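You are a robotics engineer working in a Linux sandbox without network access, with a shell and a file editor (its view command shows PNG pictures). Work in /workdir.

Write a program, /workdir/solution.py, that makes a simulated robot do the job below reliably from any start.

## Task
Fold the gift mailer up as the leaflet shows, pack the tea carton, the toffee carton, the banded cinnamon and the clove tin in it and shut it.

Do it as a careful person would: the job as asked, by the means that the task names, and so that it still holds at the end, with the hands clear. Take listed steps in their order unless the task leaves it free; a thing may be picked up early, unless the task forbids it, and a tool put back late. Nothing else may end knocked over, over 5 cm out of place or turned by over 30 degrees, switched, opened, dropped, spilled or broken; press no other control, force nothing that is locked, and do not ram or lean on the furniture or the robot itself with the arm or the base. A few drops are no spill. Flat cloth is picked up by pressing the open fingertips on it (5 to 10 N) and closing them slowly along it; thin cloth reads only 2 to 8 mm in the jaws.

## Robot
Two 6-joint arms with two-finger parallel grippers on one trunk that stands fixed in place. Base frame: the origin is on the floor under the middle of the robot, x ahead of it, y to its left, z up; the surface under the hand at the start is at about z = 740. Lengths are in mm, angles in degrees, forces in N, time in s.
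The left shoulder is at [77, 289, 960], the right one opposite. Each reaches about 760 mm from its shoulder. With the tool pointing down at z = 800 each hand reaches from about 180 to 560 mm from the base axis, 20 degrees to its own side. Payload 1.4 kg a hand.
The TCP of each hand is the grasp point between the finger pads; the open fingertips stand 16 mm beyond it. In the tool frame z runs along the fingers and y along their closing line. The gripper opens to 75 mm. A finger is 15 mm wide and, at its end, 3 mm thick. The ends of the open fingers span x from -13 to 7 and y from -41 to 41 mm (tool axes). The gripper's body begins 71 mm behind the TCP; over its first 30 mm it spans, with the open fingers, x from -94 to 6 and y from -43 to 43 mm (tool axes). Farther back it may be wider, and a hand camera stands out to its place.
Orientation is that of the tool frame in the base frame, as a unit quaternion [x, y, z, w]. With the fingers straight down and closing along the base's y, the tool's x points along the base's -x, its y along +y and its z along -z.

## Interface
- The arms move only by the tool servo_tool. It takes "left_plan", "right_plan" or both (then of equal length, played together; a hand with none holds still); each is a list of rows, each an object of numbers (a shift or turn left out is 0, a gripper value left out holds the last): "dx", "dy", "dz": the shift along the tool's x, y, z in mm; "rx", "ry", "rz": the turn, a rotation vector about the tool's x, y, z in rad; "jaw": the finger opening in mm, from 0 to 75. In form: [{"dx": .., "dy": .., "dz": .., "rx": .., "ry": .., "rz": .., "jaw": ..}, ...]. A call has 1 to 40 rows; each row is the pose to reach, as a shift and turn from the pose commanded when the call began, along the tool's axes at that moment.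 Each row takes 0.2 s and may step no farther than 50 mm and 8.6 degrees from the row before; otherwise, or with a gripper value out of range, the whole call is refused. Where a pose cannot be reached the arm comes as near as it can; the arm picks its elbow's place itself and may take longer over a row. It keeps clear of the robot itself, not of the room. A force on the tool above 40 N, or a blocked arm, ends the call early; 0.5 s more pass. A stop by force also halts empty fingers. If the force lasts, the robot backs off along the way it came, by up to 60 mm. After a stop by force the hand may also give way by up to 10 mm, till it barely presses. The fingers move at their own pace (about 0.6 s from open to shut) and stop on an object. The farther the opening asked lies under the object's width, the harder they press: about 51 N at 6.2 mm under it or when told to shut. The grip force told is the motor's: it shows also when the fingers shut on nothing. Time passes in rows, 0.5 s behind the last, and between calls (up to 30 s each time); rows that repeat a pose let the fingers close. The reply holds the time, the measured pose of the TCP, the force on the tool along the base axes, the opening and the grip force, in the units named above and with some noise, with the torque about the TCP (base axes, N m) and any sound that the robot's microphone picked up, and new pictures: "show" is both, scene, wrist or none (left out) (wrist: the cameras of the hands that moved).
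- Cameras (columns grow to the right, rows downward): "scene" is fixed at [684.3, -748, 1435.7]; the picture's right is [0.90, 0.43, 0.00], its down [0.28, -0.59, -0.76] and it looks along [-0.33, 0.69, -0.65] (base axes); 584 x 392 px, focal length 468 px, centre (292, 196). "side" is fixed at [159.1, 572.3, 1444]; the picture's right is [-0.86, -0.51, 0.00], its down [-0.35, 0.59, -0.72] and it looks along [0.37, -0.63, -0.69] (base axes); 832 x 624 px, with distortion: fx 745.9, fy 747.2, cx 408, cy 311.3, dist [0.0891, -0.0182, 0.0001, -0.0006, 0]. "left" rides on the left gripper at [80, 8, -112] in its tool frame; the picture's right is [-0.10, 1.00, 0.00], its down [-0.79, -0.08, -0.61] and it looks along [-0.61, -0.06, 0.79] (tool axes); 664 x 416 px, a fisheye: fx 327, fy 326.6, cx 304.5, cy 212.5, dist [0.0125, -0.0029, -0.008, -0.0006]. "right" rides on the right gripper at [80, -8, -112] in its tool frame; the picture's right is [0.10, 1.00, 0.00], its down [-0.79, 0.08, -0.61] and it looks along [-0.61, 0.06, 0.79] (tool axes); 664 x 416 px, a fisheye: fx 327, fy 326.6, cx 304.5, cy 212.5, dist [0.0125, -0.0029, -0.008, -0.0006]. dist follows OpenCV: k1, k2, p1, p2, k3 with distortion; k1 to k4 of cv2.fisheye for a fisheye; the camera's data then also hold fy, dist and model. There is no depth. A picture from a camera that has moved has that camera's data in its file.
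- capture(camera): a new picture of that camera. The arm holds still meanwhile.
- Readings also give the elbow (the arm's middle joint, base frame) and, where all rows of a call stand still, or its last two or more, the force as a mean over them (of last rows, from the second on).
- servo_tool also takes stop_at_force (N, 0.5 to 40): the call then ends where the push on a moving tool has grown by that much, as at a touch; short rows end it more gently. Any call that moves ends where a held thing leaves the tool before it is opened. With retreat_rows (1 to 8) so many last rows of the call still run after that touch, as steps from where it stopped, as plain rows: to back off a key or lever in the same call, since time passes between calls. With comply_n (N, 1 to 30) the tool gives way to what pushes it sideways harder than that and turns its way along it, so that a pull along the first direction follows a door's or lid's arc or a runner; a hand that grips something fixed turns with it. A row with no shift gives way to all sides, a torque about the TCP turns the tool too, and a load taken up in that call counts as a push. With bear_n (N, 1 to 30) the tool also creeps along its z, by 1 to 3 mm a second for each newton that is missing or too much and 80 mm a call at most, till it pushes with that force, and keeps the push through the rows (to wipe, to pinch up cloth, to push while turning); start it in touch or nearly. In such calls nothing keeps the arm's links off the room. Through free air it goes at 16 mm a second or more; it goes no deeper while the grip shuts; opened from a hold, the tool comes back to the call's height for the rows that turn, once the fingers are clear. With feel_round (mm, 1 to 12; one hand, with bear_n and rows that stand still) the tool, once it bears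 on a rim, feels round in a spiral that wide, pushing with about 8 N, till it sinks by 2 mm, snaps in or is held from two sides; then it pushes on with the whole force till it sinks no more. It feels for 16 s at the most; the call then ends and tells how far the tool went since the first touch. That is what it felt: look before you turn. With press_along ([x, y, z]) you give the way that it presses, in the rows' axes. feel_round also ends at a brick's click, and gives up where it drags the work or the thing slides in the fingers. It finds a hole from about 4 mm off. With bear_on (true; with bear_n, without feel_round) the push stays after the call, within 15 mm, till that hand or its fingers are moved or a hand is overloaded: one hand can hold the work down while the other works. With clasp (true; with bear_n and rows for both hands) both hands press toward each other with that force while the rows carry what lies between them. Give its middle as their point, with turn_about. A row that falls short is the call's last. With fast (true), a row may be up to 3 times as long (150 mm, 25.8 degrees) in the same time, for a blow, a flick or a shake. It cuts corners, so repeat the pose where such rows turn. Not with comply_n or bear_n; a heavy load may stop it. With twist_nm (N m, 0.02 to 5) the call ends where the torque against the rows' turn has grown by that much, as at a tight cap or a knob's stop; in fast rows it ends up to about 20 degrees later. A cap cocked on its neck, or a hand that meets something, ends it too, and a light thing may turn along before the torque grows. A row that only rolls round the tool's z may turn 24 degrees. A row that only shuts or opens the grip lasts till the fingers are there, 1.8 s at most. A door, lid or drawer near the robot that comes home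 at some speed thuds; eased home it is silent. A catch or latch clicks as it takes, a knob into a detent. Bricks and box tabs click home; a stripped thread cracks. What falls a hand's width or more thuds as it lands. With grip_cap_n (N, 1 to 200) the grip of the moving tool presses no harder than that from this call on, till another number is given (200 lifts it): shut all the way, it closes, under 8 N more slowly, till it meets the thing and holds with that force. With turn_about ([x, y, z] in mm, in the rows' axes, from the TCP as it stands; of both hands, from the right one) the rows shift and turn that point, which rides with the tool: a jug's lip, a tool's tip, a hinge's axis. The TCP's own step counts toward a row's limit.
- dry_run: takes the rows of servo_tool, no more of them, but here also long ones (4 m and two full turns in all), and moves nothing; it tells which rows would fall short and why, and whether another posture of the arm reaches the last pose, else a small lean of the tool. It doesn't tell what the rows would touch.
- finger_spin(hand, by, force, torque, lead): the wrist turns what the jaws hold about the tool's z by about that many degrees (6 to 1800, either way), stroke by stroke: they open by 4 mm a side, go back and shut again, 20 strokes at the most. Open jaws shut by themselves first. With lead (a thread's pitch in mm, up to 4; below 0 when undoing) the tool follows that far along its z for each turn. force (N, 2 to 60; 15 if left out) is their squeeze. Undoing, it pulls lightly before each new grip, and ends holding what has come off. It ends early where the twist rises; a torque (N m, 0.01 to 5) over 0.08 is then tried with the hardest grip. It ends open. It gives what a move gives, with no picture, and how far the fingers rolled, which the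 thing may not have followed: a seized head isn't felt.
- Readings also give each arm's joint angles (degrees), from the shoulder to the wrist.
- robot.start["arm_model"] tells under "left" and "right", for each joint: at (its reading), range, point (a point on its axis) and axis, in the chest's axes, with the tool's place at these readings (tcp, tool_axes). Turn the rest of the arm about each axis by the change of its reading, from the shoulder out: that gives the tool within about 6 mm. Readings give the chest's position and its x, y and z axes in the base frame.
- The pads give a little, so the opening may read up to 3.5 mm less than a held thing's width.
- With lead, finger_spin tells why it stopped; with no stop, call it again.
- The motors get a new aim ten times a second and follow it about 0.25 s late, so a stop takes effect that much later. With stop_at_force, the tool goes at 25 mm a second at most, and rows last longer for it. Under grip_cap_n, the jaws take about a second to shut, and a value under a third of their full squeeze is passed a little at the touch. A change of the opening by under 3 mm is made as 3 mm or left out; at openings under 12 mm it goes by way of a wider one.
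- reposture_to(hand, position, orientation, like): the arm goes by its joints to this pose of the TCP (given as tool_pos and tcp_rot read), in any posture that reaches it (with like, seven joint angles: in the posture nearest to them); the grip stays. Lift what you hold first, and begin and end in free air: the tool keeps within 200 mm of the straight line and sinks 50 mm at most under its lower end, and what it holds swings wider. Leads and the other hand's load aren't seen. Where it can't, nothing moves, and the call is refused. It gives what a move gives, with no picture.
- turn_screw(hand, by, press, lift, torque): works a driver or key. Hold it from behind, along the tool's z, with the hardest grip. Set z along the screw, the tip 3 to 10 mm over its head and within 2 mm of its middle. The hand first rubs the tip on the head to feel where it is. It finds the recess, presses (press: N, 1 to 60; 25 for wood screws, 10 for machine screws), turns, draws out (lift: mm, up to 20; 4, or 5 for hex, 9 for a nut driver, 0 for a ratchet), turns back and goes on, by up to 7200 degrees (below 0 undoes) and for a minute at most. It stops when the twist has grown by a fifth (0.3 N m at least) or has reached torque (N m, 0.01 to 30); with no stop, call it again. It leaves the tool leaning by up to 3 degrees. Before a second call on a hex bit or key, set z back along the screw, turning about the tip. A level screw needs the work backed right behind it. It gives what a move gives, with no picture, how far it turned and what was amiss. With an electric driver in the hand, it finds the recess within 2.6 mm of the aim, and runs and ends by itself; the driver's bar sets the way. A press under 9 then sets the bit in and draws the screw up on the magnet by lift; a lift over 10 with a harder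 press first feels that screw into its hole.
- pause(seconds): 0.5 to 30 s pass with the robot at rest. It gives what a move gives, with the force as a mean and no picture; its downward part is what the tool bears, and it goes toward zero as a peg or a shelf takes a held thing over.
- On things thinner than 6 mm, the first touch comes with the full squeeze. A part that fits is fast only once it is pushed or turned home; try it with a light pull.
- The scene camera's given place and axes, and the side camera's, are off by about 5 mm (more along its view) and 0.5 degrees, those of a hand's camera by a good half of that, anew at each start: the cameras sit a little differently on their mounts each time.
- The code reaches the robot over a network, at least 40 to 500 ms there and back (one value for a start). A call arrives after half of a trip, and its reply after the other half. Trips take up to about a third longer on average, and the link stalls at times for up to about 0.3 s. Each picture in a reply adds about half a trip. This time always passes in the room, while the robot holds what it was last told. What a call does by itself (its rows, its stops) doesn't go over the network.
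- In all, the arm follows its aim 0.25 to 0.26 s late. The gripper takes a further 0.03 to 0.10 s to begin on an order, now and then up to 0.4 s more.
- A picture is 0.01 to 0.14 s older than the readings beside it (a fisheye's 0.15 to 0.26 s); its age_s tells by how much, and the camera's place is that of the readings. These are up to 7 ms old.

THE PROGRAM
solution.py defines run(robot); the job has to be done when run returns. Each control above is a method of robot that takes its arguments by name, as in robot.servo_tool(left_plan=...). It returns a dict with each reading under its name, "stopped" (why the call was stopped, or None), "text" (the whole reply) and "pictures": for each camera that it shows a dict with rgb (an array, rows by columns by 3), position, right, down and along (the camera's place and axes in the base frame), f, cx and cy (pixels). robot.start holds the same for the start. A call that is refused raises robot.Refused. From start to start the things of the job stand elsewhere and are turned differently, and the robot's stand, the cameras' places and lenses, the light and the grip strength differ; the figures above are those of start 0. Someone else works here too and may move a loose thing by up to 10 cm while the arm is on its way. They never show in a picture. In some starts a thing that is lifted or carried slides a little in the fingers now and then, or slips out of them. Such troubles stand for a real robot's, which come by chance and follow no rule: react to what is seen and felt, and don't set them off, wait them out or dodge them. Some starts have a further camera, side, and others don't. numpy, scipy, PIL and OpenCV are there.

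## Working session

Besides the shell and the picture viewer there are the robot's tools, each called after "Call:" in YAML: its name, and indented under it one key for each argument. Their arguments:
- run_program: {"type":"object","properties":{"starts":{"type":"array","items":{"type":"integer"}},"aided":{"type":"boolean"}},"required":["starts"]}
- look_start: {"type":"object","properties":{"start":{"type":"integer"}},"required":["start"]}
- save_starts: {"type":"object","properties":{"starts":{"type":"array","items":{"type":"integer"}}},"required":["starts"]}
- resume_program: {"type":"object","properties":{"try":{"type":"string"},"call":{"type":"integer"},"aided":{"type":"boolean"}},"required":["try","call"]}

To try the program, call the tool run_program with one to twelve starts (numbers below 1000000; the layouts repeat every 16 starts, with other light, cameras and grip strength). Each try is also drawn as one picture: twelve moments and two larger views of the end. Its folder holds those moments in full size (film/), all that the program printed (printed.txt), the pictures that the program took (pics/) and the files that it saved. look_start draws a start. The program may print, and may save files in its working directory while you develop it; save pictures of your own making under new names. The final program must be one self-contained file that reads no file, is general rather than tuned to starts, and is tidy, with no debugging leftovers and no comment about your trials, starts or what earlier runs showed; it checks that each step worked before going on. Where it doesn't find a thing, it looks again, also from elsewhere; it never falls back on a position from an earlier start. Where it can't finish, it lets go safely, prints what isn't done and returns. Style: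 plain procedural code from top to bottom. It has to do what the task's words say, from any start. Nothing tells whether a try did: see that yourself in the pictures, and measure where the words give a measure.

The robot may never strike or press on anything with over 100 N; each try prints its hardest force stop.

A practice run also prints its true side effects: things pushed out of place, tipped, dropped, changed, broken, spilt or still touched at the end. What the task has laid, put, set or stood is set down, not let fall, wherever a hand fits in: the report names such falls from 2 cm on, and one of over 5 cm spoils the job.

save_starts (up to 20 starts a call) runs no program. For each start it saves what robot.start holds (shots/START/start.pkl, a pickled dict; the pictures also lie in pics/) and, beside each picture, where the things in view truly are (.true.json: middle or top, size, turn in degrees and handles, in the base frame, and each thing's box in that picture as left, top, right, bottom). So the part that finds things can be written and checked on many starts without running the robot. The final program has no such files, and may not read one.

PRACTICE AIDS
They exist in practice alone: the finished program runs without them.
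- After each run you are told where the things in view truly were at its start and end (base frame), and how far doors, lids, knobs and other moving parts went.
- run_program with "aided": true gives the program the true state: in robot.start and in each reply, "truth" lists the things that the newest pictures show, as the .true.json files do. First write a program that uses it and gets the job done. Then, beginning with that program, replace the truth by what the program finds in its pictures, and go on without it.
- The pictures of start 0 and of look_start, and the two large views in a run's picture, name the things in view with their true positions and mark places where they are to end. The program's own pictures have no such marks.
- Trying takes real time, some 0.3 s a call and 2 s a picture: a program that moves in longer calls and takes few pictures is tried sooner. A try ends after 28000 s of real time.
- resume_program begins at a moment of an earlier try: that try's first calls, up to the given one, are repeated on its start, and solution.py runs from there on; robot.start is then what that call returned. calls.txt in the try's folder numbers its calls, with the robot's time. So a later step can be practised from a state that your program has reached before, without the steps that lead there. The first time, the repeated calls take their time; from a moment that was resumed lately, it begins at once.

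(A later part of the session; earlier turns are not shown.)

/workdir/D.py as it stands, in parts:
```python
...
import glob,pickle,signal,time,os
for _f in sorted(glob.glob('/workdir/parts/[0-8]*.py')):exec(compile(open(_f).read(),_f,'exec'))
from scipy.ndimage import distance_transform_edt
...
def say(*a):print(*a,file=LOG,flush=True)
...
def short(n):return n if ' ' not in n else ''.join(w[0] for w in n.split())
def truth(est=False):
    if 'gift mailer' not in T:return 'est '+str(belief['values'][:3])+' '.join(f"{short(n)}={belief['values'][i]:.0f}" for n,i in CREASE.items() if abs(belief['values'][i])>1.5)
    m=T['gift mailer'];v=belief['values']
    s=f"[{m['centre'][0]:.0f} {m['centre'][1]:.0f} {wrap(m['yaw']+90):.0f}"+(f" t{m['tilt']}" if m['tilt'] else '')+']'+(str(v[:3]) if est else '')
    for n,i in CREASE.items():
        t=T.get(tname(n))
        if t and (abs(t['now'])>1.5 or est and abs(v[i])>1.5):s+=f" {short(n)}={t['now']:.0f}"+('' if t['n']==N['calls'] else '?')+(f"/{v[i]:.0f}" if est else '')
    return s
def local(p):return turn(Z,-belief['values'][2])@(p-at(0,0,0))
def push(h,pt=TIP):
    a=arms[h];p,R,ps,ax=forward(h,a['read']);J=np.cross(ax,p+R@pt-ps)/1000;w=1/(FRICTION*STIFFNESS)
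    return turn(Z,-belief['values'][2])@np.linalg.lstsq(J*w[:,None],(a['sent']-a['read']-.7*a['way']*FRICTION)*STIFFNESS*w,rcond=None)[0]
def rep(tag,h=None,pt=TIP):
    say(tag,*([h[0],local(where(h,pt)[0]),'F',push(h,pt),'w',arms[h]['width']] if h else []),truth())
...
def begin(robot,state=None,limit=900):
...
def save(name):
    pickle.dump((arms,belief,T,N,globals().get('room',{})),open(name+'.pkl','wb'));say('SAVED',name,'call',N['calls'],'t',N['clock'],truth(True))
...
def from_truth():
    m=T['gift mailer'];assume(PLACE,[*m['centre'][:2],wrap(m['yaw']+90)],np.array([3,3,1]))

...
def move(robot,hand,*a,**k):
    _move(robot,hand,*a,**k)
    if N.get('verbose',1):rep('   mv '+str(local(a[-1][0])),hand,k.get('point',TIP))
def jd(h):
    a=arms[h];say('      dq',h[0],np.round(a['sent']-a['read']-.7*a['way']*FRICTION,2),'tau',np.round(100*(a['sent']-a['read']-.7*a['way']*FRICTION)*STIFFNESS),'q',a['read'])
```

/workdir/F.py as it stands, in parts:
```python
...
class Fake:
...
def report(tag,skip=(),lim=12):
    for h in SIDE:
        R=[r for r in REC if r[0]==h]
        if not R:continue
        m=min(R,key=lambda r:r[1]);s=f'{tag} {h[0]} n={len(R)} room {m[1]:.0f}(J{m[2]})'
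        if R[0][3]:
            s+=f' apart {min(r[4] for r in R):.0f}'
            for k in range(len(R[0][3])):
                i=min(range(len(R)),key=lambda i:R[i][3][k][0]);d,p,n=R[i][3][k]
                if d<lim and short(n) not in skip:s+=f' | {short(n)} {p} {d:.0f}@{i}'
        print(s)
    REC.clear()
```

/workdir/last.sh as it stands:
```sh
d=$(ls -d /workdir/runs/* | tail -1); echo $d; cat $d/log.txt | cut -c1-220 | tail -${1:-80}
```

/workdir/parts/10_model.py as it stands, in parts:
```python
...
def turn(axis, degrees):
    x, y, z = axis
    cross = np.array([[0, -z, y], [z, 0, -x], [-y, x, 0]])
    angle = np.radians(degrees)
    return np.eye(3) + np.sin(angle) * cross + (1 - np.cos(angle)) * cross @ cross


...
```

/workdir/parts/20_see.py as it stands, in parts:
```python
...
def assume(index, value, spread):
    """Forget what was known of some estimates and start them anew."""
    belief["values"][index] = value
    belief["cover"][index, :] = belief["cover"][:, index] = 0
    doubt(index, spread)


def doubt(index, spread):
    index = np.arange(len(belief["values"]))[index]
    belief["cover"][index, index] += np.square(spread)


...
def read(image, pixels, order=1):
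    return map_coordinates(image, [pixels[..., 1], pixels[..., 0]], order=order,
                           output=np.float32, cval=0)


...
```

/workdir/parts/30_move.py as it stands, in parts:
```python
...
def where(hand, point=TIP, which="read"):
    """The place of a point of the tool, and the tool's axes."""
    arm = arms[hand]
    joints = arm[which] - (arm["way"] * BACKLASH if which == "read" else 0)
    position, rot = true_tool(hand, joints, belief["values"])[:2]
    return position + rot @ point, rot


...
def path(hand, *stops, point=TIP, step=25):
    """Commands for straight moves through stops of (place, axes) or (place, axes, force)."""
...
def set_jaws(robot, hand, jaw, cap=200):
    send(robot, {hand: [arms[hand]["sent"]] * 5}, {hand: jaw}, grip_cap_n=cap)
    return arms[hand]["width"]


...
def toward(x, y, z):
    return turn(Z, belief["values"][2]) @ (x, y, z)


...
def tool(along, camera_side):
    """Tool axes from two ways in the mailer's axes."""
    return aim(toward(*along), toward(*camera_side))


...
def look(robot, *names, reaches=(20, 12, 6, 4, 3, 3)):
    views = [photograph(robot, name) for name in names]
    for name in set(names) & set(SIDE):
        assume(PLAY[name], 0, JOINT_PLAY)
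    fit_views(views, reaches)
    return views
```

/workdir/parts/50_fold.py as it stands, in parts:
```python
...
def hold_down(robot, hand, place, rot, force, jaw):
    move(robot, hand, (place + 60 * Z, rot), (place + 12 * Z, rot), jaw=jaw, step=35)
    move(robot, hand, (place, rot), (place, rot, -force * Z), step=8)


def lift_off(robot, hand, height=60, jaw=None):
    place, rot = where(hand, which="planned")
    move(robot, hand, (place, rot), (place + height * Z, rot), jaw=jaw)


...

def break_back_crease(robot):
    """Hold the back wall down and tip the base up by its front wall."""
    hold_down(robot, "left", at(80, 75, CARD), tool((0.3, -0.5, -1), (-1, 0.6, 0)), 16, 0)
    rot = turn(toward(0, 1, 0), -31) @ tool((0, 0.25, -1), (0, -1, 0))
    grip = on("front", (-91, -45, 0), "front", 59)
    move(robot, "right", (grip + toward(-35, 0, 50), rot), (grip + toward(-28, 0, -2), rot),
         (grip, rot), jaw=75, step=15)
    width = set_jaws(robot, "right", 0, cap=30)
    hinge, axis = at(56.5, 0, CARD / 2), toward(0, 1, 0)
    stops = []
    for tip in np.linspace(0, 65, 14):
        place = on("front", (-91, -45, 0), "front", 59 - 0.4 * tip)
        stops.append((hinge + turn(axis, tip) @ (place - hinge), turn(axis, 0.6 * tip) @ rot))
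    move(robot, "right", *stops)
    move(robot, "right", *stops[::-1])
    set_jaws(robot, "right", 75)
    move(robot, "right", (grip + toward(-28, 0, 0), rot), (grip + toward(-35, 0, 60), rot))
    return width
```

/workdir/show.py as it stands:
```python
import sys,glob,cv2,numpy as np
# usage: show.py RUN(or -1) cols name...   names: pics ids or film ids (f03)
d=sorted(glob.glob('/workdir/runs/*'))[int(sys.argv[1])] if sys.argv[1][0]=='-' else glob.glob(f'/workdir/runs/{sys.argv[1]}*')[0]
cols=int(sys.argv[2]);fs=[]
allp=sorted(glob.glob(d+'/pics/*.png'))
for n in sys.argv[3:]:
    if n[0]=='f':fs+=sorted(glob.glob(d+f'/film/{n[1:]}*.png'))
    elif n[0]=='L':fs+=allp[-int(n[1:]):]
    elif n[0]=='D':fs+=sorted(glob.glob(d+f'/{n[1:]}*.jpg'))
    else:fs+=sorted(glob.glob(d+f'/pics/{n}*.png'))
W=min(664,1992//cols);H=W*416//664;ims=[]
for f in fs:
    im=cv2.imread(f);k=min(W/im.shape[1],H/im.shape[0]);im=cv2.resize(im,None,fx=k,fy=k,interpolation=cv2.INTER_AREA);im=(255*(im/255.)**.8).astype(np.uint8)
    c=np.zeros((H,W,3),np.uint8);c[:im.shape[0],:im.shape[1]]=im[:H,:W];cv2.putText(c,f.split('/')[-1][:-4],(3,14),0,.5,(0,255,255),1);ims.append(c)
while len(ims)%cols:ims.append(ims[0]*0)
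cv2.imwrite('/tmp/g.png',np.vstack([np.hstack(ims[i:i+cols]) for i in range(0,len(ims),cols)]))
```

```bash
cd /workdir; cat > solution.py <<'E'
import sys; sys.path.insert(0,'/workdir')
from D import *
def run(robot):
    robot=begin(robot,'022_start4/g',limit=600);N['verbose']=0
    lift_off(robot,'left',30);from_truth();belief['values'][:2]+=(1.5,0)
    hold_down(robot, "left", at(35, 75, CARD), tool((0.0, -0.7, -1), (0, 1, 0)), 20, 0)
    p,R=where('right');hinge, axis = at(-56.5, 0, CARD / 2), toward(0, 1, 0)
    set_jaws(robot,'right',75)
    R2=turn(axis,-25)@tool((0,.25,-1),(0,-1,0))
    move(robot,'right',(p+toward(-10,0,0),R),(p+toward(-25,0,60),R2));rep('rel')
    move(robot,'right',(at(-118,-45,70),R2),jaw=0);move(robot,'right',(at(-118,-45,15),R2))
    for a in (20,30,40,50,60,70,80,70,60,50,40,50,60,70,80,90,100,120,140,160,170,160,140,120,100,90,80):
        move(robot, "right",(on('front',(-56.5-48,-45,-4.5),'front',a),R2),step=8)
        r=local(where('right')[0])-(-56.5,0,1.4);F=push('right')
        say(a,F,'M',round(np.cross(r,F)[1]/1000,3),r,truth())
E
```

```text
(no output)
```

Call:
resume_program:
  try: "022_start4"
  call: 27
  aided: true

```text
start 4: the program ran to its end; ended at 106 s after 34 calls; force stops 0; side effects: gift is still touched; picture: runs/026_start4/film.png
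truly, at the start (base frame, mm): gift mailer middle [456.0, -7.0, 741.0], turned -88.0 degrees; tea carton middle [565.0, 373.0, 750.0], turned 68.0 degrees; gift mailer inside top [460.0, -7.0, 743.0], turned -88.0 degrees; toffee carton middle [311.0, 275.0, 749.0], turned 109.0 degrees; banded cinnamon middle [339.0, -291.0, 749.0], turned 128.0 degrees; clove tin middle [448.0, -308.0, 749.0], turned 89.0 degrees; gift mailer left front ear middle [364.0, 114.0, 741.0], turned to -0.0 degrees (shut 90.0, open 0.0); gift mailer left inner wall middle [447.0, 197.0, 741.0], turned to 0.0 degrees (shut 90.0, open 0.0); gift mailer left wall top middle [449.0, 163.0, 741.0], turned to 0.0 degrees (shut 90.0, open 0.0); gift mailer right front ear middle [375.0, -135.0, 741.0], turned to -0.0 degrees (shut 90.0, open 0.0); gift mailer left outer wall middle [450.0, 128.0, 741.0], turned to -0.0 degrees (shut 90.0, open 0.0); gift mailer front wall middle [368.0, -11.0, 741.0], turned to 0.0 degrees (shut 90.0, open 0.0); gift mailer right outer wall middle [462.0, -142.0, 741.0], turned to -0.0 degrees (shut 90.0, open 0.0); gift mailer right wall top middle [463.0, -176.0, 741.0], turned to 0.0 degrees (shut 90.0, open 0.0); gift mailer right inner wall middle [465.0, -211.0, 741.0], turned to 0.0 degrees (shut 90.0, open 0.0); gift mailer left back ear middle [537.0, 122.0, 741.0], turned to 0.0 degrees (shut 90.0, open 0.0)
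truly, at the end (base frame, mm): gift mailer middle [427.0, -21.0, 741.0], turned -69.0 degrees; tea carton middle [565.0, 373.0, 750.0], turned 68.0 degrees; gift mailer inside top [431.0, -20.0, 743.0], turned -69.0 degrees; toffee carton middle [311.0, 275.0, 749.0], turned 109.0 degrees; banded cinnamon middle [339.0, -291.0, 749.0], turned 128.0 degrees; clove tin middle [448.0, -308.0, 749.0], turned 89.0 degrees; gift mailer front wall middle [348.0, -51.0, 755.0], turned to 24.7 degrees (shut 90.0, open 0.0); gift mailer left outer wall middle [379.0, 105.0, 742.0], turned to 0.0 degrees (shut 90.0, open 0.0); gift mailer left back ear middle [464.0, 127.0, 742.0], turned to 0.1 degrees (shut 90.0, open 0.0); gift mailer left wall top middle [367.0, 138.0, 742.0], turned to 0.7 degrees (shut 90.0, open 0.0); gift mailer back wall middle [510.0, 10.0, 742.0], turned to 0.1 degrees (shut 90.0, open 0.0); gift mailer left inner wall middle [355.0, 170.0, 742.0], turned to -0.0 degrees (shut 90.0, open 0.0); gift mailer left front ear middle [304.0, 66.0, 754.0], turned to 0.1 degrees (shut 90.0, open 0.0); gift mailer right front ear middle [394.0, -168.0, 754.0], turned to 0.0 degrees (shut 90.0, open 0.0); gift mailer left lid wing middle [550.0, 149.0, 742.0], turned to 0.1 degrees (shut 90.0, open 0.0); gift mailer lid middle [590.0, 41.0, 742.0], turned to -0.1 degrees (shut 90.0, open 0.0)
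truly, parts that move: gift mailer left front ear turns from 90 (shut) to 0 (open) degrees: -0 at the start, -0 to 0.1 on the way, 0.1 at the end; gift mailer left inner wall turns from 90 (shut) to 0 (open) degrees: 0 at the start, 0 to 0 on the way, -0 at the end; gift mailer left wall top turns from 90 (shut) to 0 (open) degrees: 0 at the start, 0 to 0.7 on the way, 0.7 at the end; gift mailer right front ear turns from 90 (shut) to 0 (open) degrees: -0 at the start, -0 to 0.1 on the way, 0 at the end; gift mailer left outer wall turns from 90 (shut) to 0 (open) degrees: -0 at the start, -0 to 0.3 on the way, 0 at the end; gift mailer front wall turns from 90 (shut) to 0 (open) degrees: 0 at the start, 0 to 56.6 on the way, 24.7 at the end; gift mailer right outer wall turns from 90 (shut) to 0 (open) degrees: -0 at the start, -0 to 0.8 on the way, 0.8 at the end; gift mailer right wall top turns from 90 (shut) to 0 (open) degrees: 0 at the start, 0 to 0.8 on the way, 0.8 at the end
```

```bash
cd /workdir; ./last.sh 60
```

```text
/workdir/runs/026_start4
rel [394 -15 5] front=31
20 [-0.   0.  -0.2] M -0.009 [-49.3 -46.6   9.8] [394 -15 5] front=31
30 [0.6 0.3 0.1] M 0.018 [-48.4 -47.8  17.6] [394 -15 5] front=34
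40 [-0.2 -0.1  2.2] M 0.095 [-45.5 -48.2  23. ] [394 -15 5] front=40
50 [-0.8 -0.6  4.4] M 0.172 [-43.6 -48.9  26.7] [394 -16 5] front=42
60 [-0.3 -0.4  4.7] M 0.178 [-40.  -50.7  29.7] [395 -16 6] front=45
70 [ 0.3 -0.   3.8] M 0.144 [-35.  -52.9  33. ] [397 -17 7] front=48
80 [1.9 0.5 1.2] M 0.104 [-31.4 -55.4  34.4] [399 -17 8] front=49
70 [1.5 0.8 0.9] M 0.081 [-32.9 -54.9  34.7] [399 -18 8] front=47
60 [0.5 0.8 1.4] M 0.07 [-36.9 -54.3  31.9] [399 -18 8] front=42
50 [ 1.4  0.9 -0.6] M 0.013 [-42.  -53.3  27.2] [399 -18 8] front=35
40 [0.3 0.3 0.7] M 0.037 [-44.1 -49.7  22.3] [399 -18 8] front=31
50 [-0.5  0.1  2.5] M 0.092 [-42.  -50.3  27.9] [399 -18 8] front=36
60 [-0.6 -0.3  4.1] M 0.142 [-39.5 -50.7  30.9] [399 -18 8] front=40
70 [ 0.8 -0.2  2.7] M 0.125 [-36.2 -51.1  34.2] [400 -18 8] front=43
80 [ 3.5  0.4 -1.4] M 0.077 [-33.5 -52.2  35.7] [401 -18 9] front=44
90 [ 3.6  0.6 -0.1] M 0.115 [-30.7 -56.9  33.3] [405 -19 11] front=42
100 [ 4.7  1.  -1.2] M 0.115 [-28.1 -60.4  31.5] [408 -20 12] front=38
120 [5.1 2.1 0.2] M 0.11 [-22.4 -70.6  20.5] [417 -21 16] front=27
140 [ 5.9  3.2 -0.6] M 0.041 [-15.1 -79.1   8.5] [425 -21 20] front=15
160 [ 9.7  3.6 -9.3] M -0.114 [-12.9 -81.1   0.6] [427 -21 21] front=8
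170 [ 12.4   3.7 -16.1] M -0.207 [-13.  -81.2   0.2] [427 -21 21] front=8
160 [ 9.5  3.6 -8.8] M -0.1 [-12.  -82.1   0.5] [427 -21 21] front=8
140 [ 6.2  3.5 -2.6] M 0.043 [-10.5 -80.1  11.4] [427 -21 21] front=18
120 [ 3.5  3.5 -1.5] M 0.092 [ -4.6 -74.7  28.5] [427 -21 21] front=34
100 [ 1.3  1.1 -2.2] M 0.066 [  1.5 -50.4  47.1] [427 -21 21] front=25
90 [-0.9 -0.   1. ] M -0.038 [ -3.8 -45.3  47.2] [427 -21 21] front=25
80 [-0.4 -0.1  0.7] M -0.008 [-14.1 -45.1  45.3] [427 -21 21] front=25
```

```bash
cd /workdir; cat > solution.py <<'E'
import sys; sys.path.insert(0,'/workdir')
from D import *
def run(robot):
    robot=begin(robot,'022_start4/g',limit=600);N['verbose']=0
    lift_off(robot,'left',30);from_truth();belief['values'][:2]+=(1.5,0)
    hold_down(robot, "left", at(90, -5, CARD), tool((0.0, -0.8, -1), (0, 1, 0)), 22, 0)
    p,R=where('right');hinge, axis = at(-56.5, 0, CARD / 2), toward(0, 1, 0)
    for a in (10,20,30,40):
        move(robot, "right",(hinge + turn(axis, a) @ (p - hinge), turn(axis, a) @ R),step=10);rep(a,'right');jd('right')
    set_jaws(robot,'right',75)
    R2=turn(axis,-30)@tool((0,.25,-1),(0,-1,0))
    p,R=where('right',which='planned')
    move(robot,'right',(p+toward(-15,0,50),R),(p+toward(-45,0,50),R2));rep('rel')
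    move(robot,'right',(at(-110,-25,80),R2),jaw=0);move(robot,'right',(at(-105,-25,30),R2));save('h')
    F=np.zeros(3);last=45
    for a in (50,60,70,80,90,100,110,120,130,140,150,160,170,175,160,140,120,100,90,80):
        move(robot, "right",(on('front',(-56.5-48,-25,-4.5),'front',a),R2,toward(*turn(Y,a-last)@F)),step=8);last=a
        r=local(where('right')[0])-(-56.5,0,1.4);F=push('right')
        say(a,F,'M',round(np.cross(r,F)[1]/1000,3),r,truth())
E
```

```text
(no output)
```

Call:
resume_program:
  try: "022_start4"
  call: 27
  aided: true

```text
start 4: the program crashed; ended at 96 s after 24 calls; force stops 1, the hardest at 40 N; side effects: gift front is still touched; gift back is still touched; picture: runs/027_start4/film.png
truly, at the start (base frame, mm): gift mailer middle [456.0, -7.0, 741.0], turned -88.0 degrees; tea carton middle [565.0, 373.0, 750.0], turned 68.0 degrees; gift mailer inside top [460.0, -7.0, 743.0], turned -88.0 degrees; toffee carton middle [311.0, 275.0, 749.0], turned 109.0 degrees; banded cinnamon middle [339.0, -291.0, 749.0], turned 128.0 degrees; clove tin middle [448.0, -308.0, 749.0], turned 89.0 degrees; gift mailer left front ear middle [364.0, 114.0, 741.0], turned to -0.0 degrees (shut 90.0, open 0.0); gift mailer left inner wall middle [447.0, 197.0, 741.0], turned to 0.0 degrees (shut 90.0, open 0.0); gift mailer left wall top middle [449.0, 163.0, 741.0], turned to 0.0 degrees (shut 90.0, open 0.0); gift mailer right front ear middle [375.0, -135.0, 741.0], turned to -0.0 degrees (shut 90.0, open 0.0); gift mailer left outer wall middle [450.0, 128.0, 741.0], turned to -0.0 degrees (shut 90.0, open 0.0); gift mailer front wall middle [368.0, -11.0, 741.0], turned to 0.0 degrees (shut 90.0, open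 0.0); gift mailer right outer wall middle [462.0, -142.0, 741.0], turned to -0.0 degrees (shut 90.0, open 0.0); gift mailer right wall top middle [463.0, -176.0, 741.0], turned to 0.0 degrees (shut 90.0, open 0.0); gift mailer right inner wall middle [465.0, -211.0, 741.0], turned to 0.0 degrees (shut 90.0, open 0.0); gift mailer left back ear middle [537.0, 122.0, 741.0], turned to 0.0 degrees (shut 90.0, open 0.0)
truly, at the end (base frame, mm): gift mailer middle [396.0, -15.0, 741.0], turned -85.0 degrees; tea carton middle [565.0, 373.0, 750.0], turned 68.0 degrees; gift mailer inside top [400.0, -15.0, 743.0], turned -85.0 degrees; toffee carton middle [311.0, 275.0, 749.0], turned 109.0 degrees; banded cinnamon middle [339.0, -291.0, 749.0], turned 128.0 degrees; clove tin middle [448.0, -308.0, 749.0], turned 89.0 degrees; gift mailer back wall middle [484.0, -8.0, 741.0], turned to -0.0 degrees (shut 90.0, open 0.0); gift mailer front wall middle [365.0, -18.0, 760.0], turned to 143.0 degrees (shut 90.0, open 0.0); gift mailer lid middle [570.0, -1.0, 742.0], turned to 0.0 degrees (shut 90.0, open 0.0); gift mailer right front ear middle [369.0, -141.0, 766.0], turned to -19.3 degrees (shut 90.0, open 0.0); gift mailer left back ear middle [473.0, 116.0, 742.0], turned to 0.1 degrees (shut 90.0, open 0.0); gift mailer right outer wall middle [407.0, -150.0, 742.0], turned to 0.1 degrees (shut 90.0, open 0.0); gift mailer right back ear middle [493.0, -133.0, 742.0], turned to 0.1 degrees (shut 90.0, open 0.0); gift mailer left lid wing middle [561.0, 114.0, 742.0], turned to 0.2 degrees (shut 90.0, open 0.0); gift mailer right wall top middle [410.0, -185.0, 742.0], turned to 0.7 degrees (shut 90.0, open 0.0); gift mailer right lid wing middle [580.0, -116.0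, 742.0], turned to 0.2 degrees (shut 90.0, open 0.0)
truly, parts that move: gift mailer left front ear turns from 90 (shut) to 0 (open) degrees: -0 at the start, -0 to 0.1 on the way, 0.1 at the end; gift mailer left inner wall turns from 90 (shut) to 0 (open) degrees: 0 at the start, 0 to 0 on the way, -0 at the end; gift mailer left wall top turns from 90 (shut) to 0 (open) degrees: 0 at the start, 0 to 0.7 on the way, 0.7 at the end; gift mailer right front ear turns from 90 (shut) to 0 (open) degrees: -0 at the start, -19.4 to 0.1 on the way, -19.3 at the end; gift mailer left outer wall turns from 90 (shut) to 0 (open) degrees: -0 at the start, -0 to 0.3 on the way, 0.3 at the end; gift mailer front wall turns from 90 (shut) to 0 (open) degrees: 0 at the start, 0 to 145.2 on the way, 143 at the end; gift mailer right outer wall turns from 90 (shut) to 0 (open) degrees: -0 at the start, -0 to 0.3 on the way, 0.1 at the end; gift mailer right wall top turns from 90 (shut) to 0 (open) degrees: 0 at the start, 0 to 0.8 on the way, 0.7 at the end
Traceback (most recent call last):
  File "solution.py", line 17, in run
    move(robot, "right",(on('front',(-56.5-48,-25,-4.5),'front',a),R2,toward(*turn(Y,a-last)@F)),step=8);last=a
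    ~~~~^^^^^^^^^^^^^^^^^^^^^^^^^^^^^^^^^^^^^^^^^^^^^^^^^^^^^^^^^^^^^^^^^^^^^^^^^^^^^^^^^^^^^^^^^^^^^^^^
  File "/workdir/D.py", line 98, in move
    _move(robot,hand,*a,**k)
    ~~~~~^^^^^^^^^^^^^^^^^^^
  File "/workdir/parts/30_move.py", line 132, in move
    send(robot, {hand: path(hand, *stops, point=point, step=step)}, jaws, **options)
    ~~~~^^^^^^^^^^^^^^^^^^^^^^^^^^^^^^^^^^^^^^^^^^^^^^^^^^^^^^^^^^^^^^^^^^^^^^^^^^^^
  File "/workdir/parts/30_move.py", line 127, in send
    raise Trouble(f"a move ended early ({reply['stopped'] or 'out of reach'})")
D.Trouble: a move ended early (stopped in row 6 (right hand): the force on the tool passed its limit at 40 N (the readings are from after the stop); the commanded pose is now the measured one)
```

```bash
cd /workdir; ./last.sh 60
```

```text
/workdir/runs/027_start4
10 r [-70.4 -47.1  37.2] F [ 0.6  0.4 -1.6] w 2.7 [394 -15 5] front=66
      dq r [-0.   0.2  0.1 -0.4 -0.4  0.1] tau [-5. 25. 17. -7. -7.  2.] q [ 49.9  20.9 131.1   5.7  98.  -49.5]
20 r [-65.  -47.3  38.8] F [-0.5  0.4  0.1] w 2.7 [394 -15 5] front=76
      dq r [-0.2  0.4 -0.5  0.3 -0.7  0.1] tau [-33.  61. -71.   5. -12.   2.] q [ 45.6  24.3 121.3  19.1  90.4 -51.5]
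30 r [-59.1 -47.2  39.7] F [-0.4  0.4  0.7] w 2.7 [394 -15 5] front=86
      dq r [-0.3  0.5 -0.6  0.2 -0.6  0. ] tau [-36.  76. -82.   4. -11.   0.] q [ 41.7  30.3 109.5  33.   83.5 -54. ]
40 r [-52.9 -47.6  40.2] F [ 0.1  0.4 -1. ] w 2.7 [394 -15 5] front=96
      dq r [-0.1  0.3  0.  -0.7 -0.3  0.3] tau [-10.  37.   6. -12.  -5.   5.] q [ 38.2  38.7  95.4  48.1  77.3 -57.3]
rel [394 -15 5] front=49
SAVED h call 38 t 79.6 [394 -15 5][395.5 -15.    5. ] front=49/16
50 [-0.8  0.1  1.1] M 0.015 [-35.3 -27.7  31.2] [394 -15 5] front=50
60 [-0.2  0.6  1.4] M 0.037 [-30.6 -28.2  36.9] [394 -15 5 t2] front=54
70 [-0.   0.8  2.4] M 0.05 [-21.3 -27.5  44.2] [394 -15 5 t2] front=63 back=2
80 [1.  0.9 1.2] M 0.066 [-13.5 -25.4  47.3] [394 -15 5 t3] front=70 back=3
90 [1.6 0.5 1.4] M 0.085 [ -9.6 -24.   43.8] [394 -15 5 t3] front=74 back=3
100 [2.7 0.  1.2] M 0.124 [ -2.  -24.3  45.1] [394 -15 5 t3] front=85 back=3
110 [ 4.3 -0.3 -0.3] M 0.191 [  6.4 -24.   44.5] [394 -15 5 t2] front=98 back=2
120 [ 4.2 -0.4 -0.4] M 0.173 [ 17.4 -24.7  39.8] [394 -15 5 t2] front=117 back=2
130 [ 4.2 -0.6 -0.4] M 0.162 [ 23.7 -25.1  36. ] [394 -15 5 t2] front=128 back=2
140 [ 5.8 -0.7 -2.1] M 0.228 [ 26.4 -24.6  29.7] [394 -15 5] front=136
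150 [10.   0.  -8.5] M 0.509 [ 28.4 -25.9  26.9] [394 -15 5] front=140 rfe=-6
160 [ 15.8   1.4 -19.9] M 0.982 [ 30.9 -25.6  23.2] [394 -15 5] front=145 rfe=-17
!! servo_tool stopped in row 6 (right hand): the force on the tool passed its limit at 40 N (the readings are from after the stop); the commanded pose is now the measured one right joints allow a turn about the tool's z 
```

```bash
cd /workdir
python3 - <<'E'
s=open('parts/50_fold.py').read()
i=s.index("def break_back_crease")
s=s[:i]+'''def sweep(robot, hand, crease, panel, spot, angles, rot, stiffness):
    """Push a spot of a panel round a crease whose spring has this stiffness (N mm a degree)."""
    stops = []
    for angle in angles:
        place = on(panel, spot, crease, angle)
        way = on(panel, spot, crease, angle + 1) - place
        moment = stiffness * (angle - rest_after(angle))
        stops.append((place, rot, way * np.radians(moment) / dot(way, way)))
    move(robot, hand, *stops, step=12)


def rest_after(angle):
    """Where a crease springs back to from its farthest fold."""
    return 0.55 * angle - 4


def break_back_crease(robot):
    """Hold the back wall down and tip the base up by its front wall."""
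    hold_down(robot, "left", at(80, 60, CARD), tool((0.1, -0.5, -1), (-0.3, 1, 0)), 14, 0)
    hinge, axis = at(56.5, 0, CARD / 2), toward(0, 1, 0)
    rot = turn(axis, -30) @ tool((0, 0.4, -1), (0, -1, 0))
    grip = on("front", (-91, -45, 0), "front", 60)
    move(robot, "right", (grip + toward(-22, 0, 50), rot), (grip + toward(-22, 0, 0), rot),
         (grip, rot), jaw=75, step=15)
    width = set_jaws(robot, "right", 0, cap=30)
    stops = []
    for tip in np.linspace(0, 75, 11):
        place = on("front", (-91, -45, 0), "front", 60 - 0.45 * tip)
        stops.append((hinge + turn(axis, tip) @ (place - hinge), turn(axis, 0.55 * tip) @ rot))
    move(robot, "right", *stops, *stops[:4:-1])
    lift_off(robot, "left", 130)
    move(robot, "right", *stops[4::-1])
    hold_down(robot, "left", at(38, 20, CARD), tool((0.1, -0.7, -1), (0, 1, 0)), 20, 0)
    move(robot, "right", *[(on("front", (-91, -45, 0), "front", 60 + more), turn(axis, more) @ rot)
                           for more in (15, 30, 40, 20)])
    set_jaws(robot, "right", 75)
    place, rot = where("right", which="planned")
    move(robot, "right", (place + toward(-15, 0, 60), rot))
    return width


def fold_front(robot):
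    rot = turn(toward(0, 1, 0), -30) @ tool((0, 0.3, -1), (0, -1, 0))
    spot, start = (-104, -25, -4.5), belief["values"][CREASE["front"]]
    place = on("front", spot, "front", start - 12)
    move(robot, "right", (place + toward(-10, 0, 60), rot), jaw=0)
    move(robot, "right", (place + toward(-10, 0, 0), rot))
    sweep(robot, "right", "front", "front", spot, np.linspace(start, 148, 12), rot, 3.0)
    sweep(robot, "right", "front", "front", spot, np.linspace(130, 65, 5), rot, 0)
    lift_off(robot, "right", 70)


def fold_back(robot):
    hold_down(robot, "left", at(0, 195, CARD), tool((0, -0.6, -1), (0, 1, 0)), 25, 75)
    rot = tool((0.3, 0.7, -0.7), (-1, 0, 0))
    spot, start = (175, -122, -6), 10
    place = on("right wing", spot, "back", start)
    move(robot, "right", (at(0, -230, 110), rot), (place + toward(0, -80, 60), rot),
         (place + toward(0, -70, 0), rot), jaw=0, step=35)
    sweep(robot, "right", "back", "right wing", spot, np.linspace(start, 143, 16), rot, 3.0)
    sweep(robot, "right", "back", "right wing", spot, np.linspace(130, 62, 6), rot, 0)
    place = where("right", which="planned")[0]
    move(robot, "right", (place + toward(0, -80, 10), rot))
'''
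open('parts/50_fold.py','w').write(s)
s=open('F.py').read()
s+='''
def cr(**k):
    for n,a in k.items():
        for c in CREASE:
            if short(c)==n:belief['values'][CREASE[c]]=a
'''
s=s.replace("if d<lim and short(n) not in skip","if d<(35 if n=='plate' else lim) and short(n) not in skip")
open('F.py','w').write(s)
E
cat > /tmp/t2.py <<'E'
import sys;sys.path.insert(0,'/workdir')
from F import *
for x in(375,425):
    r=Fake(x,0,0,front=20)
    break_back_crease(r);report(f'bb{x}');cr(front=50,back=25)
    fold_front(r);report('ff');cr(front=73);lift_off(r,'left',100)
    fold_back(r);report('fb')
E
python3 /tmp/t2.py
```

```text
bb375 l n=54 room 23(J4) apart 60
bb375 r n=73 room 18(J4) apart 4 | front finger 3@25
ff r n=35 room 35(J3) apart 15 | front finger 2@9 | plate body 24@7
fb l n=35 room 38(J6) apart 55
fb r n=88 room 32(J3) apart 166 | rw finger -1@36
bb425 l n=54 room 22(J4) apart 57
bb425 r n=73 room 5(J4) apart 4 | front finger 3@25
ff r n=35 room 40(J3) apart 15 | front finger 2@9
fb l n=35 room 37(J6) apart 55
fb r n=88 room 42(J5) apart 166 | rw finger -1@36
```

```bash
cd /workdir; python3 - <<'E'
s=open('parts/50_fold.py').read()
s=s.replace('''    hold_down(robot, "left", at(38, 20, CARD), tool((0.1, -0.7, -1), (0, 1, 0)), 20, 0)
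    move(robot, "right", *[(on("front", (-91, -45, 0), "front", 60 + more), turn(axis, more) @ rot)
                           for more in (15, 30, 40, 20)])
''','''    hold_down(robot, "left", at(42, 10, CARD), tool((-0.15, -0.7, -1), (0, 1, 0)), 18, 0)
''')
s=s.replace("move(robot, \"right\", (place + toward(-15, 0, 60), rot))","move(robot, \"right\", (place + toward(-10, 0, 0), rot), (place + toward(-15, 0, 60), rot))")
s=s.replace("place + toward(-10, 0, 60), rot), jaw=0)\n    move(robot, \"right\", (place + toward(-10, 0, 0), rot))","place + toward(-10, 0, 60), rot), jaw=0)\n    move(robot, \"right\", (place + toward(-10, 0, 10), rot))")
s=s.replace("(-104, -25, -4.5)","(-102, -25, -4.5)").replace('''turn(toward(0, 1, 0), -30) @ tool((0, 0.3, -1), (0, -1, 0))
    spot''','''turn(toward(0, 1, 0), -28) @ tool((0, 0.4, -1), (0, -1, 0))
    spot''')
open('parts/50_fold.py','w').write(s)
E
sed -i 's/cr(front=50,back=25)/cr(front=30,back=25)/' /tmp/t2.py; python3 /tmp/t2.py
cat > solution.py <<'E'
import sys; sys.path.insert(0,'/workdir')
from D import *
def run(robot):
    robot=begin(robot,'021_start4/b',limit=600)
    w=break_back_crease(robot);rep(('tipped',w),'right')
    doubt(PLACE,(8,8,3));assume(CREASE['front'],30,6);assume(CREASE['back'],22,10);look(robot,'right','scene');save('c')
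    fold_front(robot);lift_off(robot,'left',100)
    doubt(PLACE,(8,8,3));assume(CREASE['front'],73,6);look(robot,'right','scene');save('d')
    fold_back(robot)
    doubt(PLACE,(8,8,3));assume(CREASE['back'],73,6);look(robot,'right','left','scene');save('e')
E
```

```text
bb375 l n=53 room 23(J4) apart 67
bb375 r n=62 room 18(J4) apart 56 | front finger 3@25
ff r n=31 room 30(J3) apart 22 | front finger -1@5 | plate arm 24@3
fb l n=34 room 38(J6) apart 80
fb r n=88 room 32(J3) apart 174 | rw finger -1@36
bb425 l n=53 room 22(J4) apart 66
bb425 r n=62 room 5(J4) apart 53 | front finger 3@53
ff r n=31 room 36(J3) apart 22 | front finger -1@5
fb l n=34 room 31(J4) apart 80
fb r n=88 room 42(J5) apart 174 | rw finger -1@36
```

Call:
resume_program:
  try: "021_start4"
  call: 23
  aided: true

```text
start 4: the program ran to its end; ended at 117 s after 30 calls; force stops 0; side effects: gift left inner is still touched; picture: runs/028_start4/film.png
truly, at the start (base frame, mm): gift mailer middle [456.0, -7.0, 741.0], turned -88.0 degrees; tea carton middle [565.0, 373.0, 750.0], turned 68.0 degrees; gift mailer inside top [460.0, -7.0, 743.0], turned -88.0 degrees; toffee carton middle [311.0, 275.0, 749.0], turned 109.0 degrees; banded cinnamon middle [339.0, -291.0, 749.0], turned 128.0 degrees; clove tin middle [448.0, -308.0, 749.0], turned 89.0 degrees; gift mailer left front ear middle [364.0, 114.0, 741.0], turned to -0.0 degrees (shut 90.0, open 0.0); gift mailer left inner wall middle [447.0, 197.0, 741.0], turned to 0.0 degrees (shut 90.0, open 0.0); gift mailer left wall top middle [449.0, 163.0, 741.0], turned to 0.0 degrees (shut 90.0, open 0.0); gift mailer right front ear middle [375.0, -135.0, 741.0], turned to -0.0 degrees (shut 90.0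, open 0.0); gift mailer left outer wall middle [450.0, 128.0, 741.0], turned to -0.0 degrees (shut 90.0, open 0.0); gift mailer front wall middle [368.0, -11.0, 741.0], turned to 0.0 degrees (shut 90.0, open 0.0); gift mailer right outer wall middle [462.0, -142.0, 741.0], turned to -0.0 degrees (shut 90.0, open 0.0); gift mailer right wall top middle [463.0, -176.0, 741.0], turned to 0.0 degrees (shut 90.0, open 0.0); gift mailer right inner wall middle [465.0, -211.0, 741.0], turned to 0.0 degrees (shut 90.0, open 0.0); gift mailer left back ear middle [537.0, 122.0, 741.0], turned to 0.0 degrees (shut 90.0, open 0.0)
truly, at the end (base frame, mm): gift mailer middle [399.0, -14.0, 742.0], turned -84.0 degrees; tea carton middle [565.0, 373.0, 750.0], turned 68.0 degrees; gift mailer inside top [403.0, -14.0, 743.0], turned -84.0 degrees; toffee carton middle [311.0, 275.0, 749.0], turned 109.0 degrees; banded cinnamon middle [339.0, -291.0, 749.0], turned 128.0 degrees; clove tin middle [448.0, -308.0, 749.0], turned 89.0 degrees; gift mailer left inner wall middle [380.0, 189.0, 741.0], turned to 1.0 degrees (shut 90.0, open 0.0); gift mailer left wall top middle [383.0, 155.0, 741.0], turned to -0.8 degrees (shut 90.0, open 0.0); gift mailer left outer wall middle [386.0, 120.0, 742.0], turned to -0.2 degrees (shut 90.0, open 0.0); gift mailer left front ear middle [309.0, 103.0, 762.0], turned to 0.1 degrees (shut 90.0, open 0.0); gift mailer left back ear middle [471.0, 119.0, 754.0], turned to 0.4 degrees (shut 90.0, open 0.0); gift mailer right lid wing middle [575.0, -113.0, 788.0], turned to 1.1 degrees (shut 90.0, open 0.0); gift mailer right back ear middle [495.0, -130.0, 753.0], turned to 0.5 degrees (shut 90.0, open 0.0); gift mailer right inner wall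 middle [419.0, -217.0, 742.0], turned to -0.1 degrees (shut 90.0, open 0.0); gift mailer right wall top middle [416.0, -183.0, 742.0], turned to 0.5 degrees (shut 90.0, open 0.0); gift mailer right outer wall middle [412.0, -148.0, 742.0], turned to 0.2 degrees (shut 90.0, open 0.0)
truly, parts that move: gift mailer left front ear turns from 90 (shut) to 0 (open) degrees: -0 at the start, -0 to 0.1 on the way, 0.1 at the end; gift mailer left inner wall turns from 90 (shut) to 0 (open) degrees: 0 at the start, -0.3 to 1 on the way, 1 at the end; gift mailer left wall top turns from 90 (shut) to 0 (open) degrees: 0 at the start, -0.8 to 0.7 on the way, -0.8 at the end; gift mailer right front ear turns from 90 (shut) to 0 (open) degrees: -0 at the start, -0 to 0.1 on the way, 0 at the end; gift mailer left outer wall turns from 90 (shut) to 0 (open) degrees: -0 at the start, -0.2 to 2.4 on the way, -0.2 at the end; gift mailer front wall turns from 90 (shut) to 0 (open) degrees: 0 at the start, 0 to 87.3 on the way, 43 at the end; gift mailer right outer wall turns from 90 (shut) to 0 (open) degrees: -0 at the start, -0 to 1.1 on the way, 0.2 at the end; gift mailer right wall top turns from 90 (shut) to 0 (open) degrees: 0 at the start, 0 to 0.8 on the way, 0.5 at the end
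```

```bash
cd /workdir; ./last.sh 60; python3 show.py -1 3 Do009 Do010 Do012 Do013 Do014 Do015
```

```text
/workdir/runs/028_start4
   mv [80.  60.  14.8] l [81.5 60.4 13.5] F [ 0.  -0.6 -1.1] w 0.0 [389 -13 3] front=16
   mv [80.  60.   2.8] l [79.8 62.1  7.9] F [  0.6  -1.5 -17.4] w 0.0 [389 -14 3] front=16
   mv [-73.8 -45.   31.3] r [-76.8 -47.8  27.3] F [ 0.5  0.5 -0.3] w 75.0 [389 -14 3] front=17
   mv [-38.8 -45.  104.2] r [-33.7 -49.3 106.4] F [-0.3  1.2 -1.3] w 2.7 [404 -14 5 t38] front=41 back=38 lo=2
   mv [ 80.   60.  132.8] l [ 80.7  61.  130.8] F [0.  0.  0.3] w 0.0 [404 -14 4 t38] front=42 back=38
   mv [-73.8 -45.   31.3] r [-69.3 -45.8  34.7] F [ 1.1  1.3 -3.7] w 2.7 [393 -13 3 t1] front=57 back=24
   mv [42.  10.  14.8] l [40.9 11.1 14.1] F [ 0.1 -0.2 -0.1] w 0.0 [393 -13 3 t1] front=57 back=24
   mv [42.  10.   2.8] l [38.8 13.4  8.4] F [  0.2  -1.3 -19.3] w 0.0 [393 -13 4 t1] front=57 back=24
   mv [-88.8 -45.   91.3] r [-88.5 -44.3  92.8] F [-0.2 -0.2  0.3] w 75.0 [393 -13 4] front=30 back=24
('tipped', 2.5) r [-88.5 -44.3  92.8] F [-0.2 -0.2  0.3] w 75.0 [393 -13 4] front=30 back=24
  fit ['9ri', '10sc'] 933 0.35 [393 -13 4][395.8 -14.    3.5] front=30/30 back=24/23
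SAVED c call 36 t 76.0 [393 -13 4][395.8 -14.    3.5] front=30/30 back=24/23
   mv [-111.2  -25.    70.9] r [-113.5  -25.5   68.4] F [ 0.   0.  -0.3] w 0.0 [393 -13 4] front=30 back=24
   mv [-111.2  -25.    20.9] r [-116.5  -25.9   17.4] F [ 1.3 -0.  -0.8] w 0.0 [393 -13 4] front=23 back=24
   mv [-20.3 -25.   29.3] r [-53.1 -33.5   9.3] F [ 7.7  0.5 -5.4] w 0.0 [399 -14 6] front=87 back=23
   mv [-79.8 -25.   40.7] r [-85.  -30.3  35.7] F [-0.2 -0.   2. ] w 0.0 [399 -14 6] front=54 back=22
   mv [-79.8 -25.  110.7] r [-80.2 -25.5 110.3] F [-1.8 -1.1  3.1] w 0.0 [399 -14 6] front=43 back=22
   mv [ 36.3  11.2 102.8] l [34.8 11.2 99.6] F [0.4 0.5 0.3] w 0.0 [404 -14 6 t23] front=43 back=22
  fit ['11ri', '12sc'] 281 0.4 [404 -14 6 t23][404.1 -19.2   5.5] front=43/73 back=22/23
SAVED d call 44 t 90.1 [404 -14 6 t23][404.1 -19.2   5.5] front=43/73 back=22/23
   mv [ -0.  195.   14.8] l [ -3.  196.7  13.7] F [-0.   0.2  0.8] w 75.0 [399 -14 6 t3] front=43 back=22?
   mv [ -0.  195.    2.8] l [ -7.9 200.3   2.7] F [  0.3  -0.9 -27.1] w 75.0 [399 -14 6] front=43 back=22?
   mv [ 174.2 -192.    16. ] r [ 174.4 -191.8   16.4] F [-0.1 -0.1 -0.2] w 0.0 [399 -14 6] front=43? back=22?
   mv [ -34.5 -122.    77.5] r [ -43.3 -123.2   70.7] F [-0.4 -0.1 -0.1] w 0.0 [399 -14 6] front=43? back=22?
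   mv [ 117.5 -122.   103.2] r [ 117.  -122.5  101.7] F [-0.1 -0.1  0.1] w 0.0 [399 -14 6] front=43? back=22?
   mv [ 117.5 -202.   113.2] r [ 116.9 -202.8  111.6] F [-0.6 -0.2  0.7] w 0.0 [399 -14 6] front=43? back=22?
  fit ['13ri', '14le', '15sc'] 1109 0.38 [399 -14 6][399.9 -13.5   5.4] front=43?/43 back=22?/23
SAVED e call 53 t 116.9 [399 -14 6][399.9 -13.5   5.4] front=43?/43 back=22?/23
```

View /tmp/g.png

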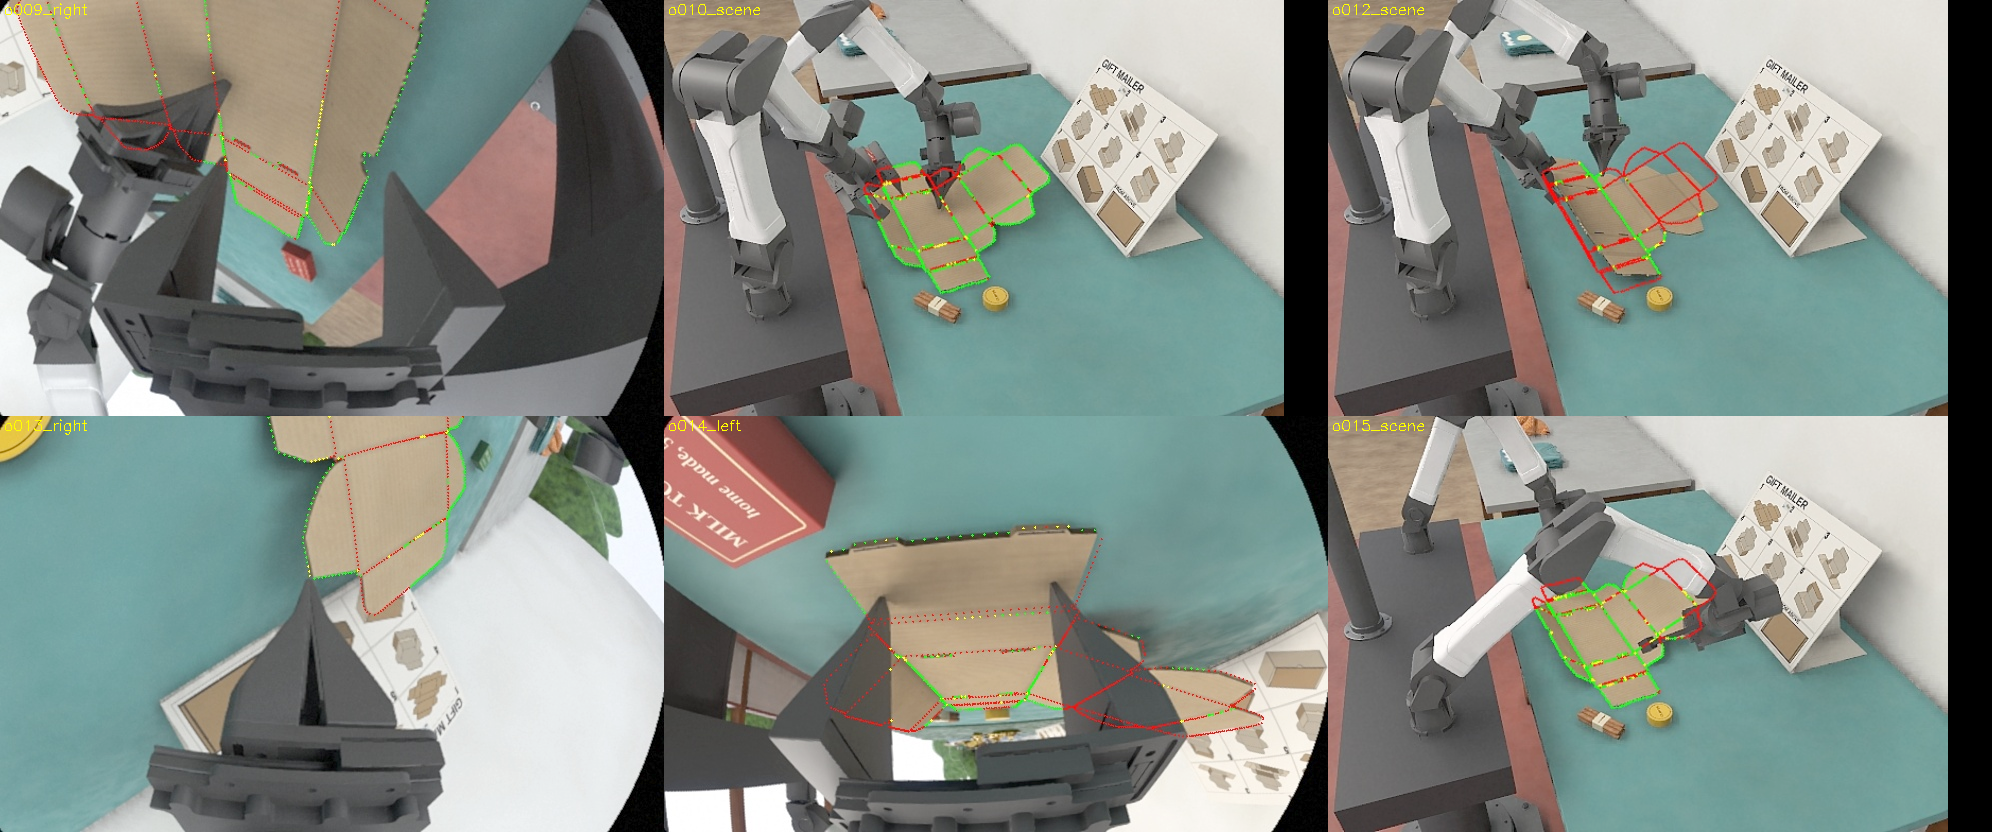

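```bash
cd /workdir; ls runs/028*/film; python3 show.py -1 2 f07 f08 f09 f10
```

```text
00_45s.png
01_50s.png
02_66s.png
03_72s.png
04_76s.png
05_82s.png
06_90s.png
07_96s.png
08_103s.png
09_111s.png
10_117s.png
11_117s.png
```

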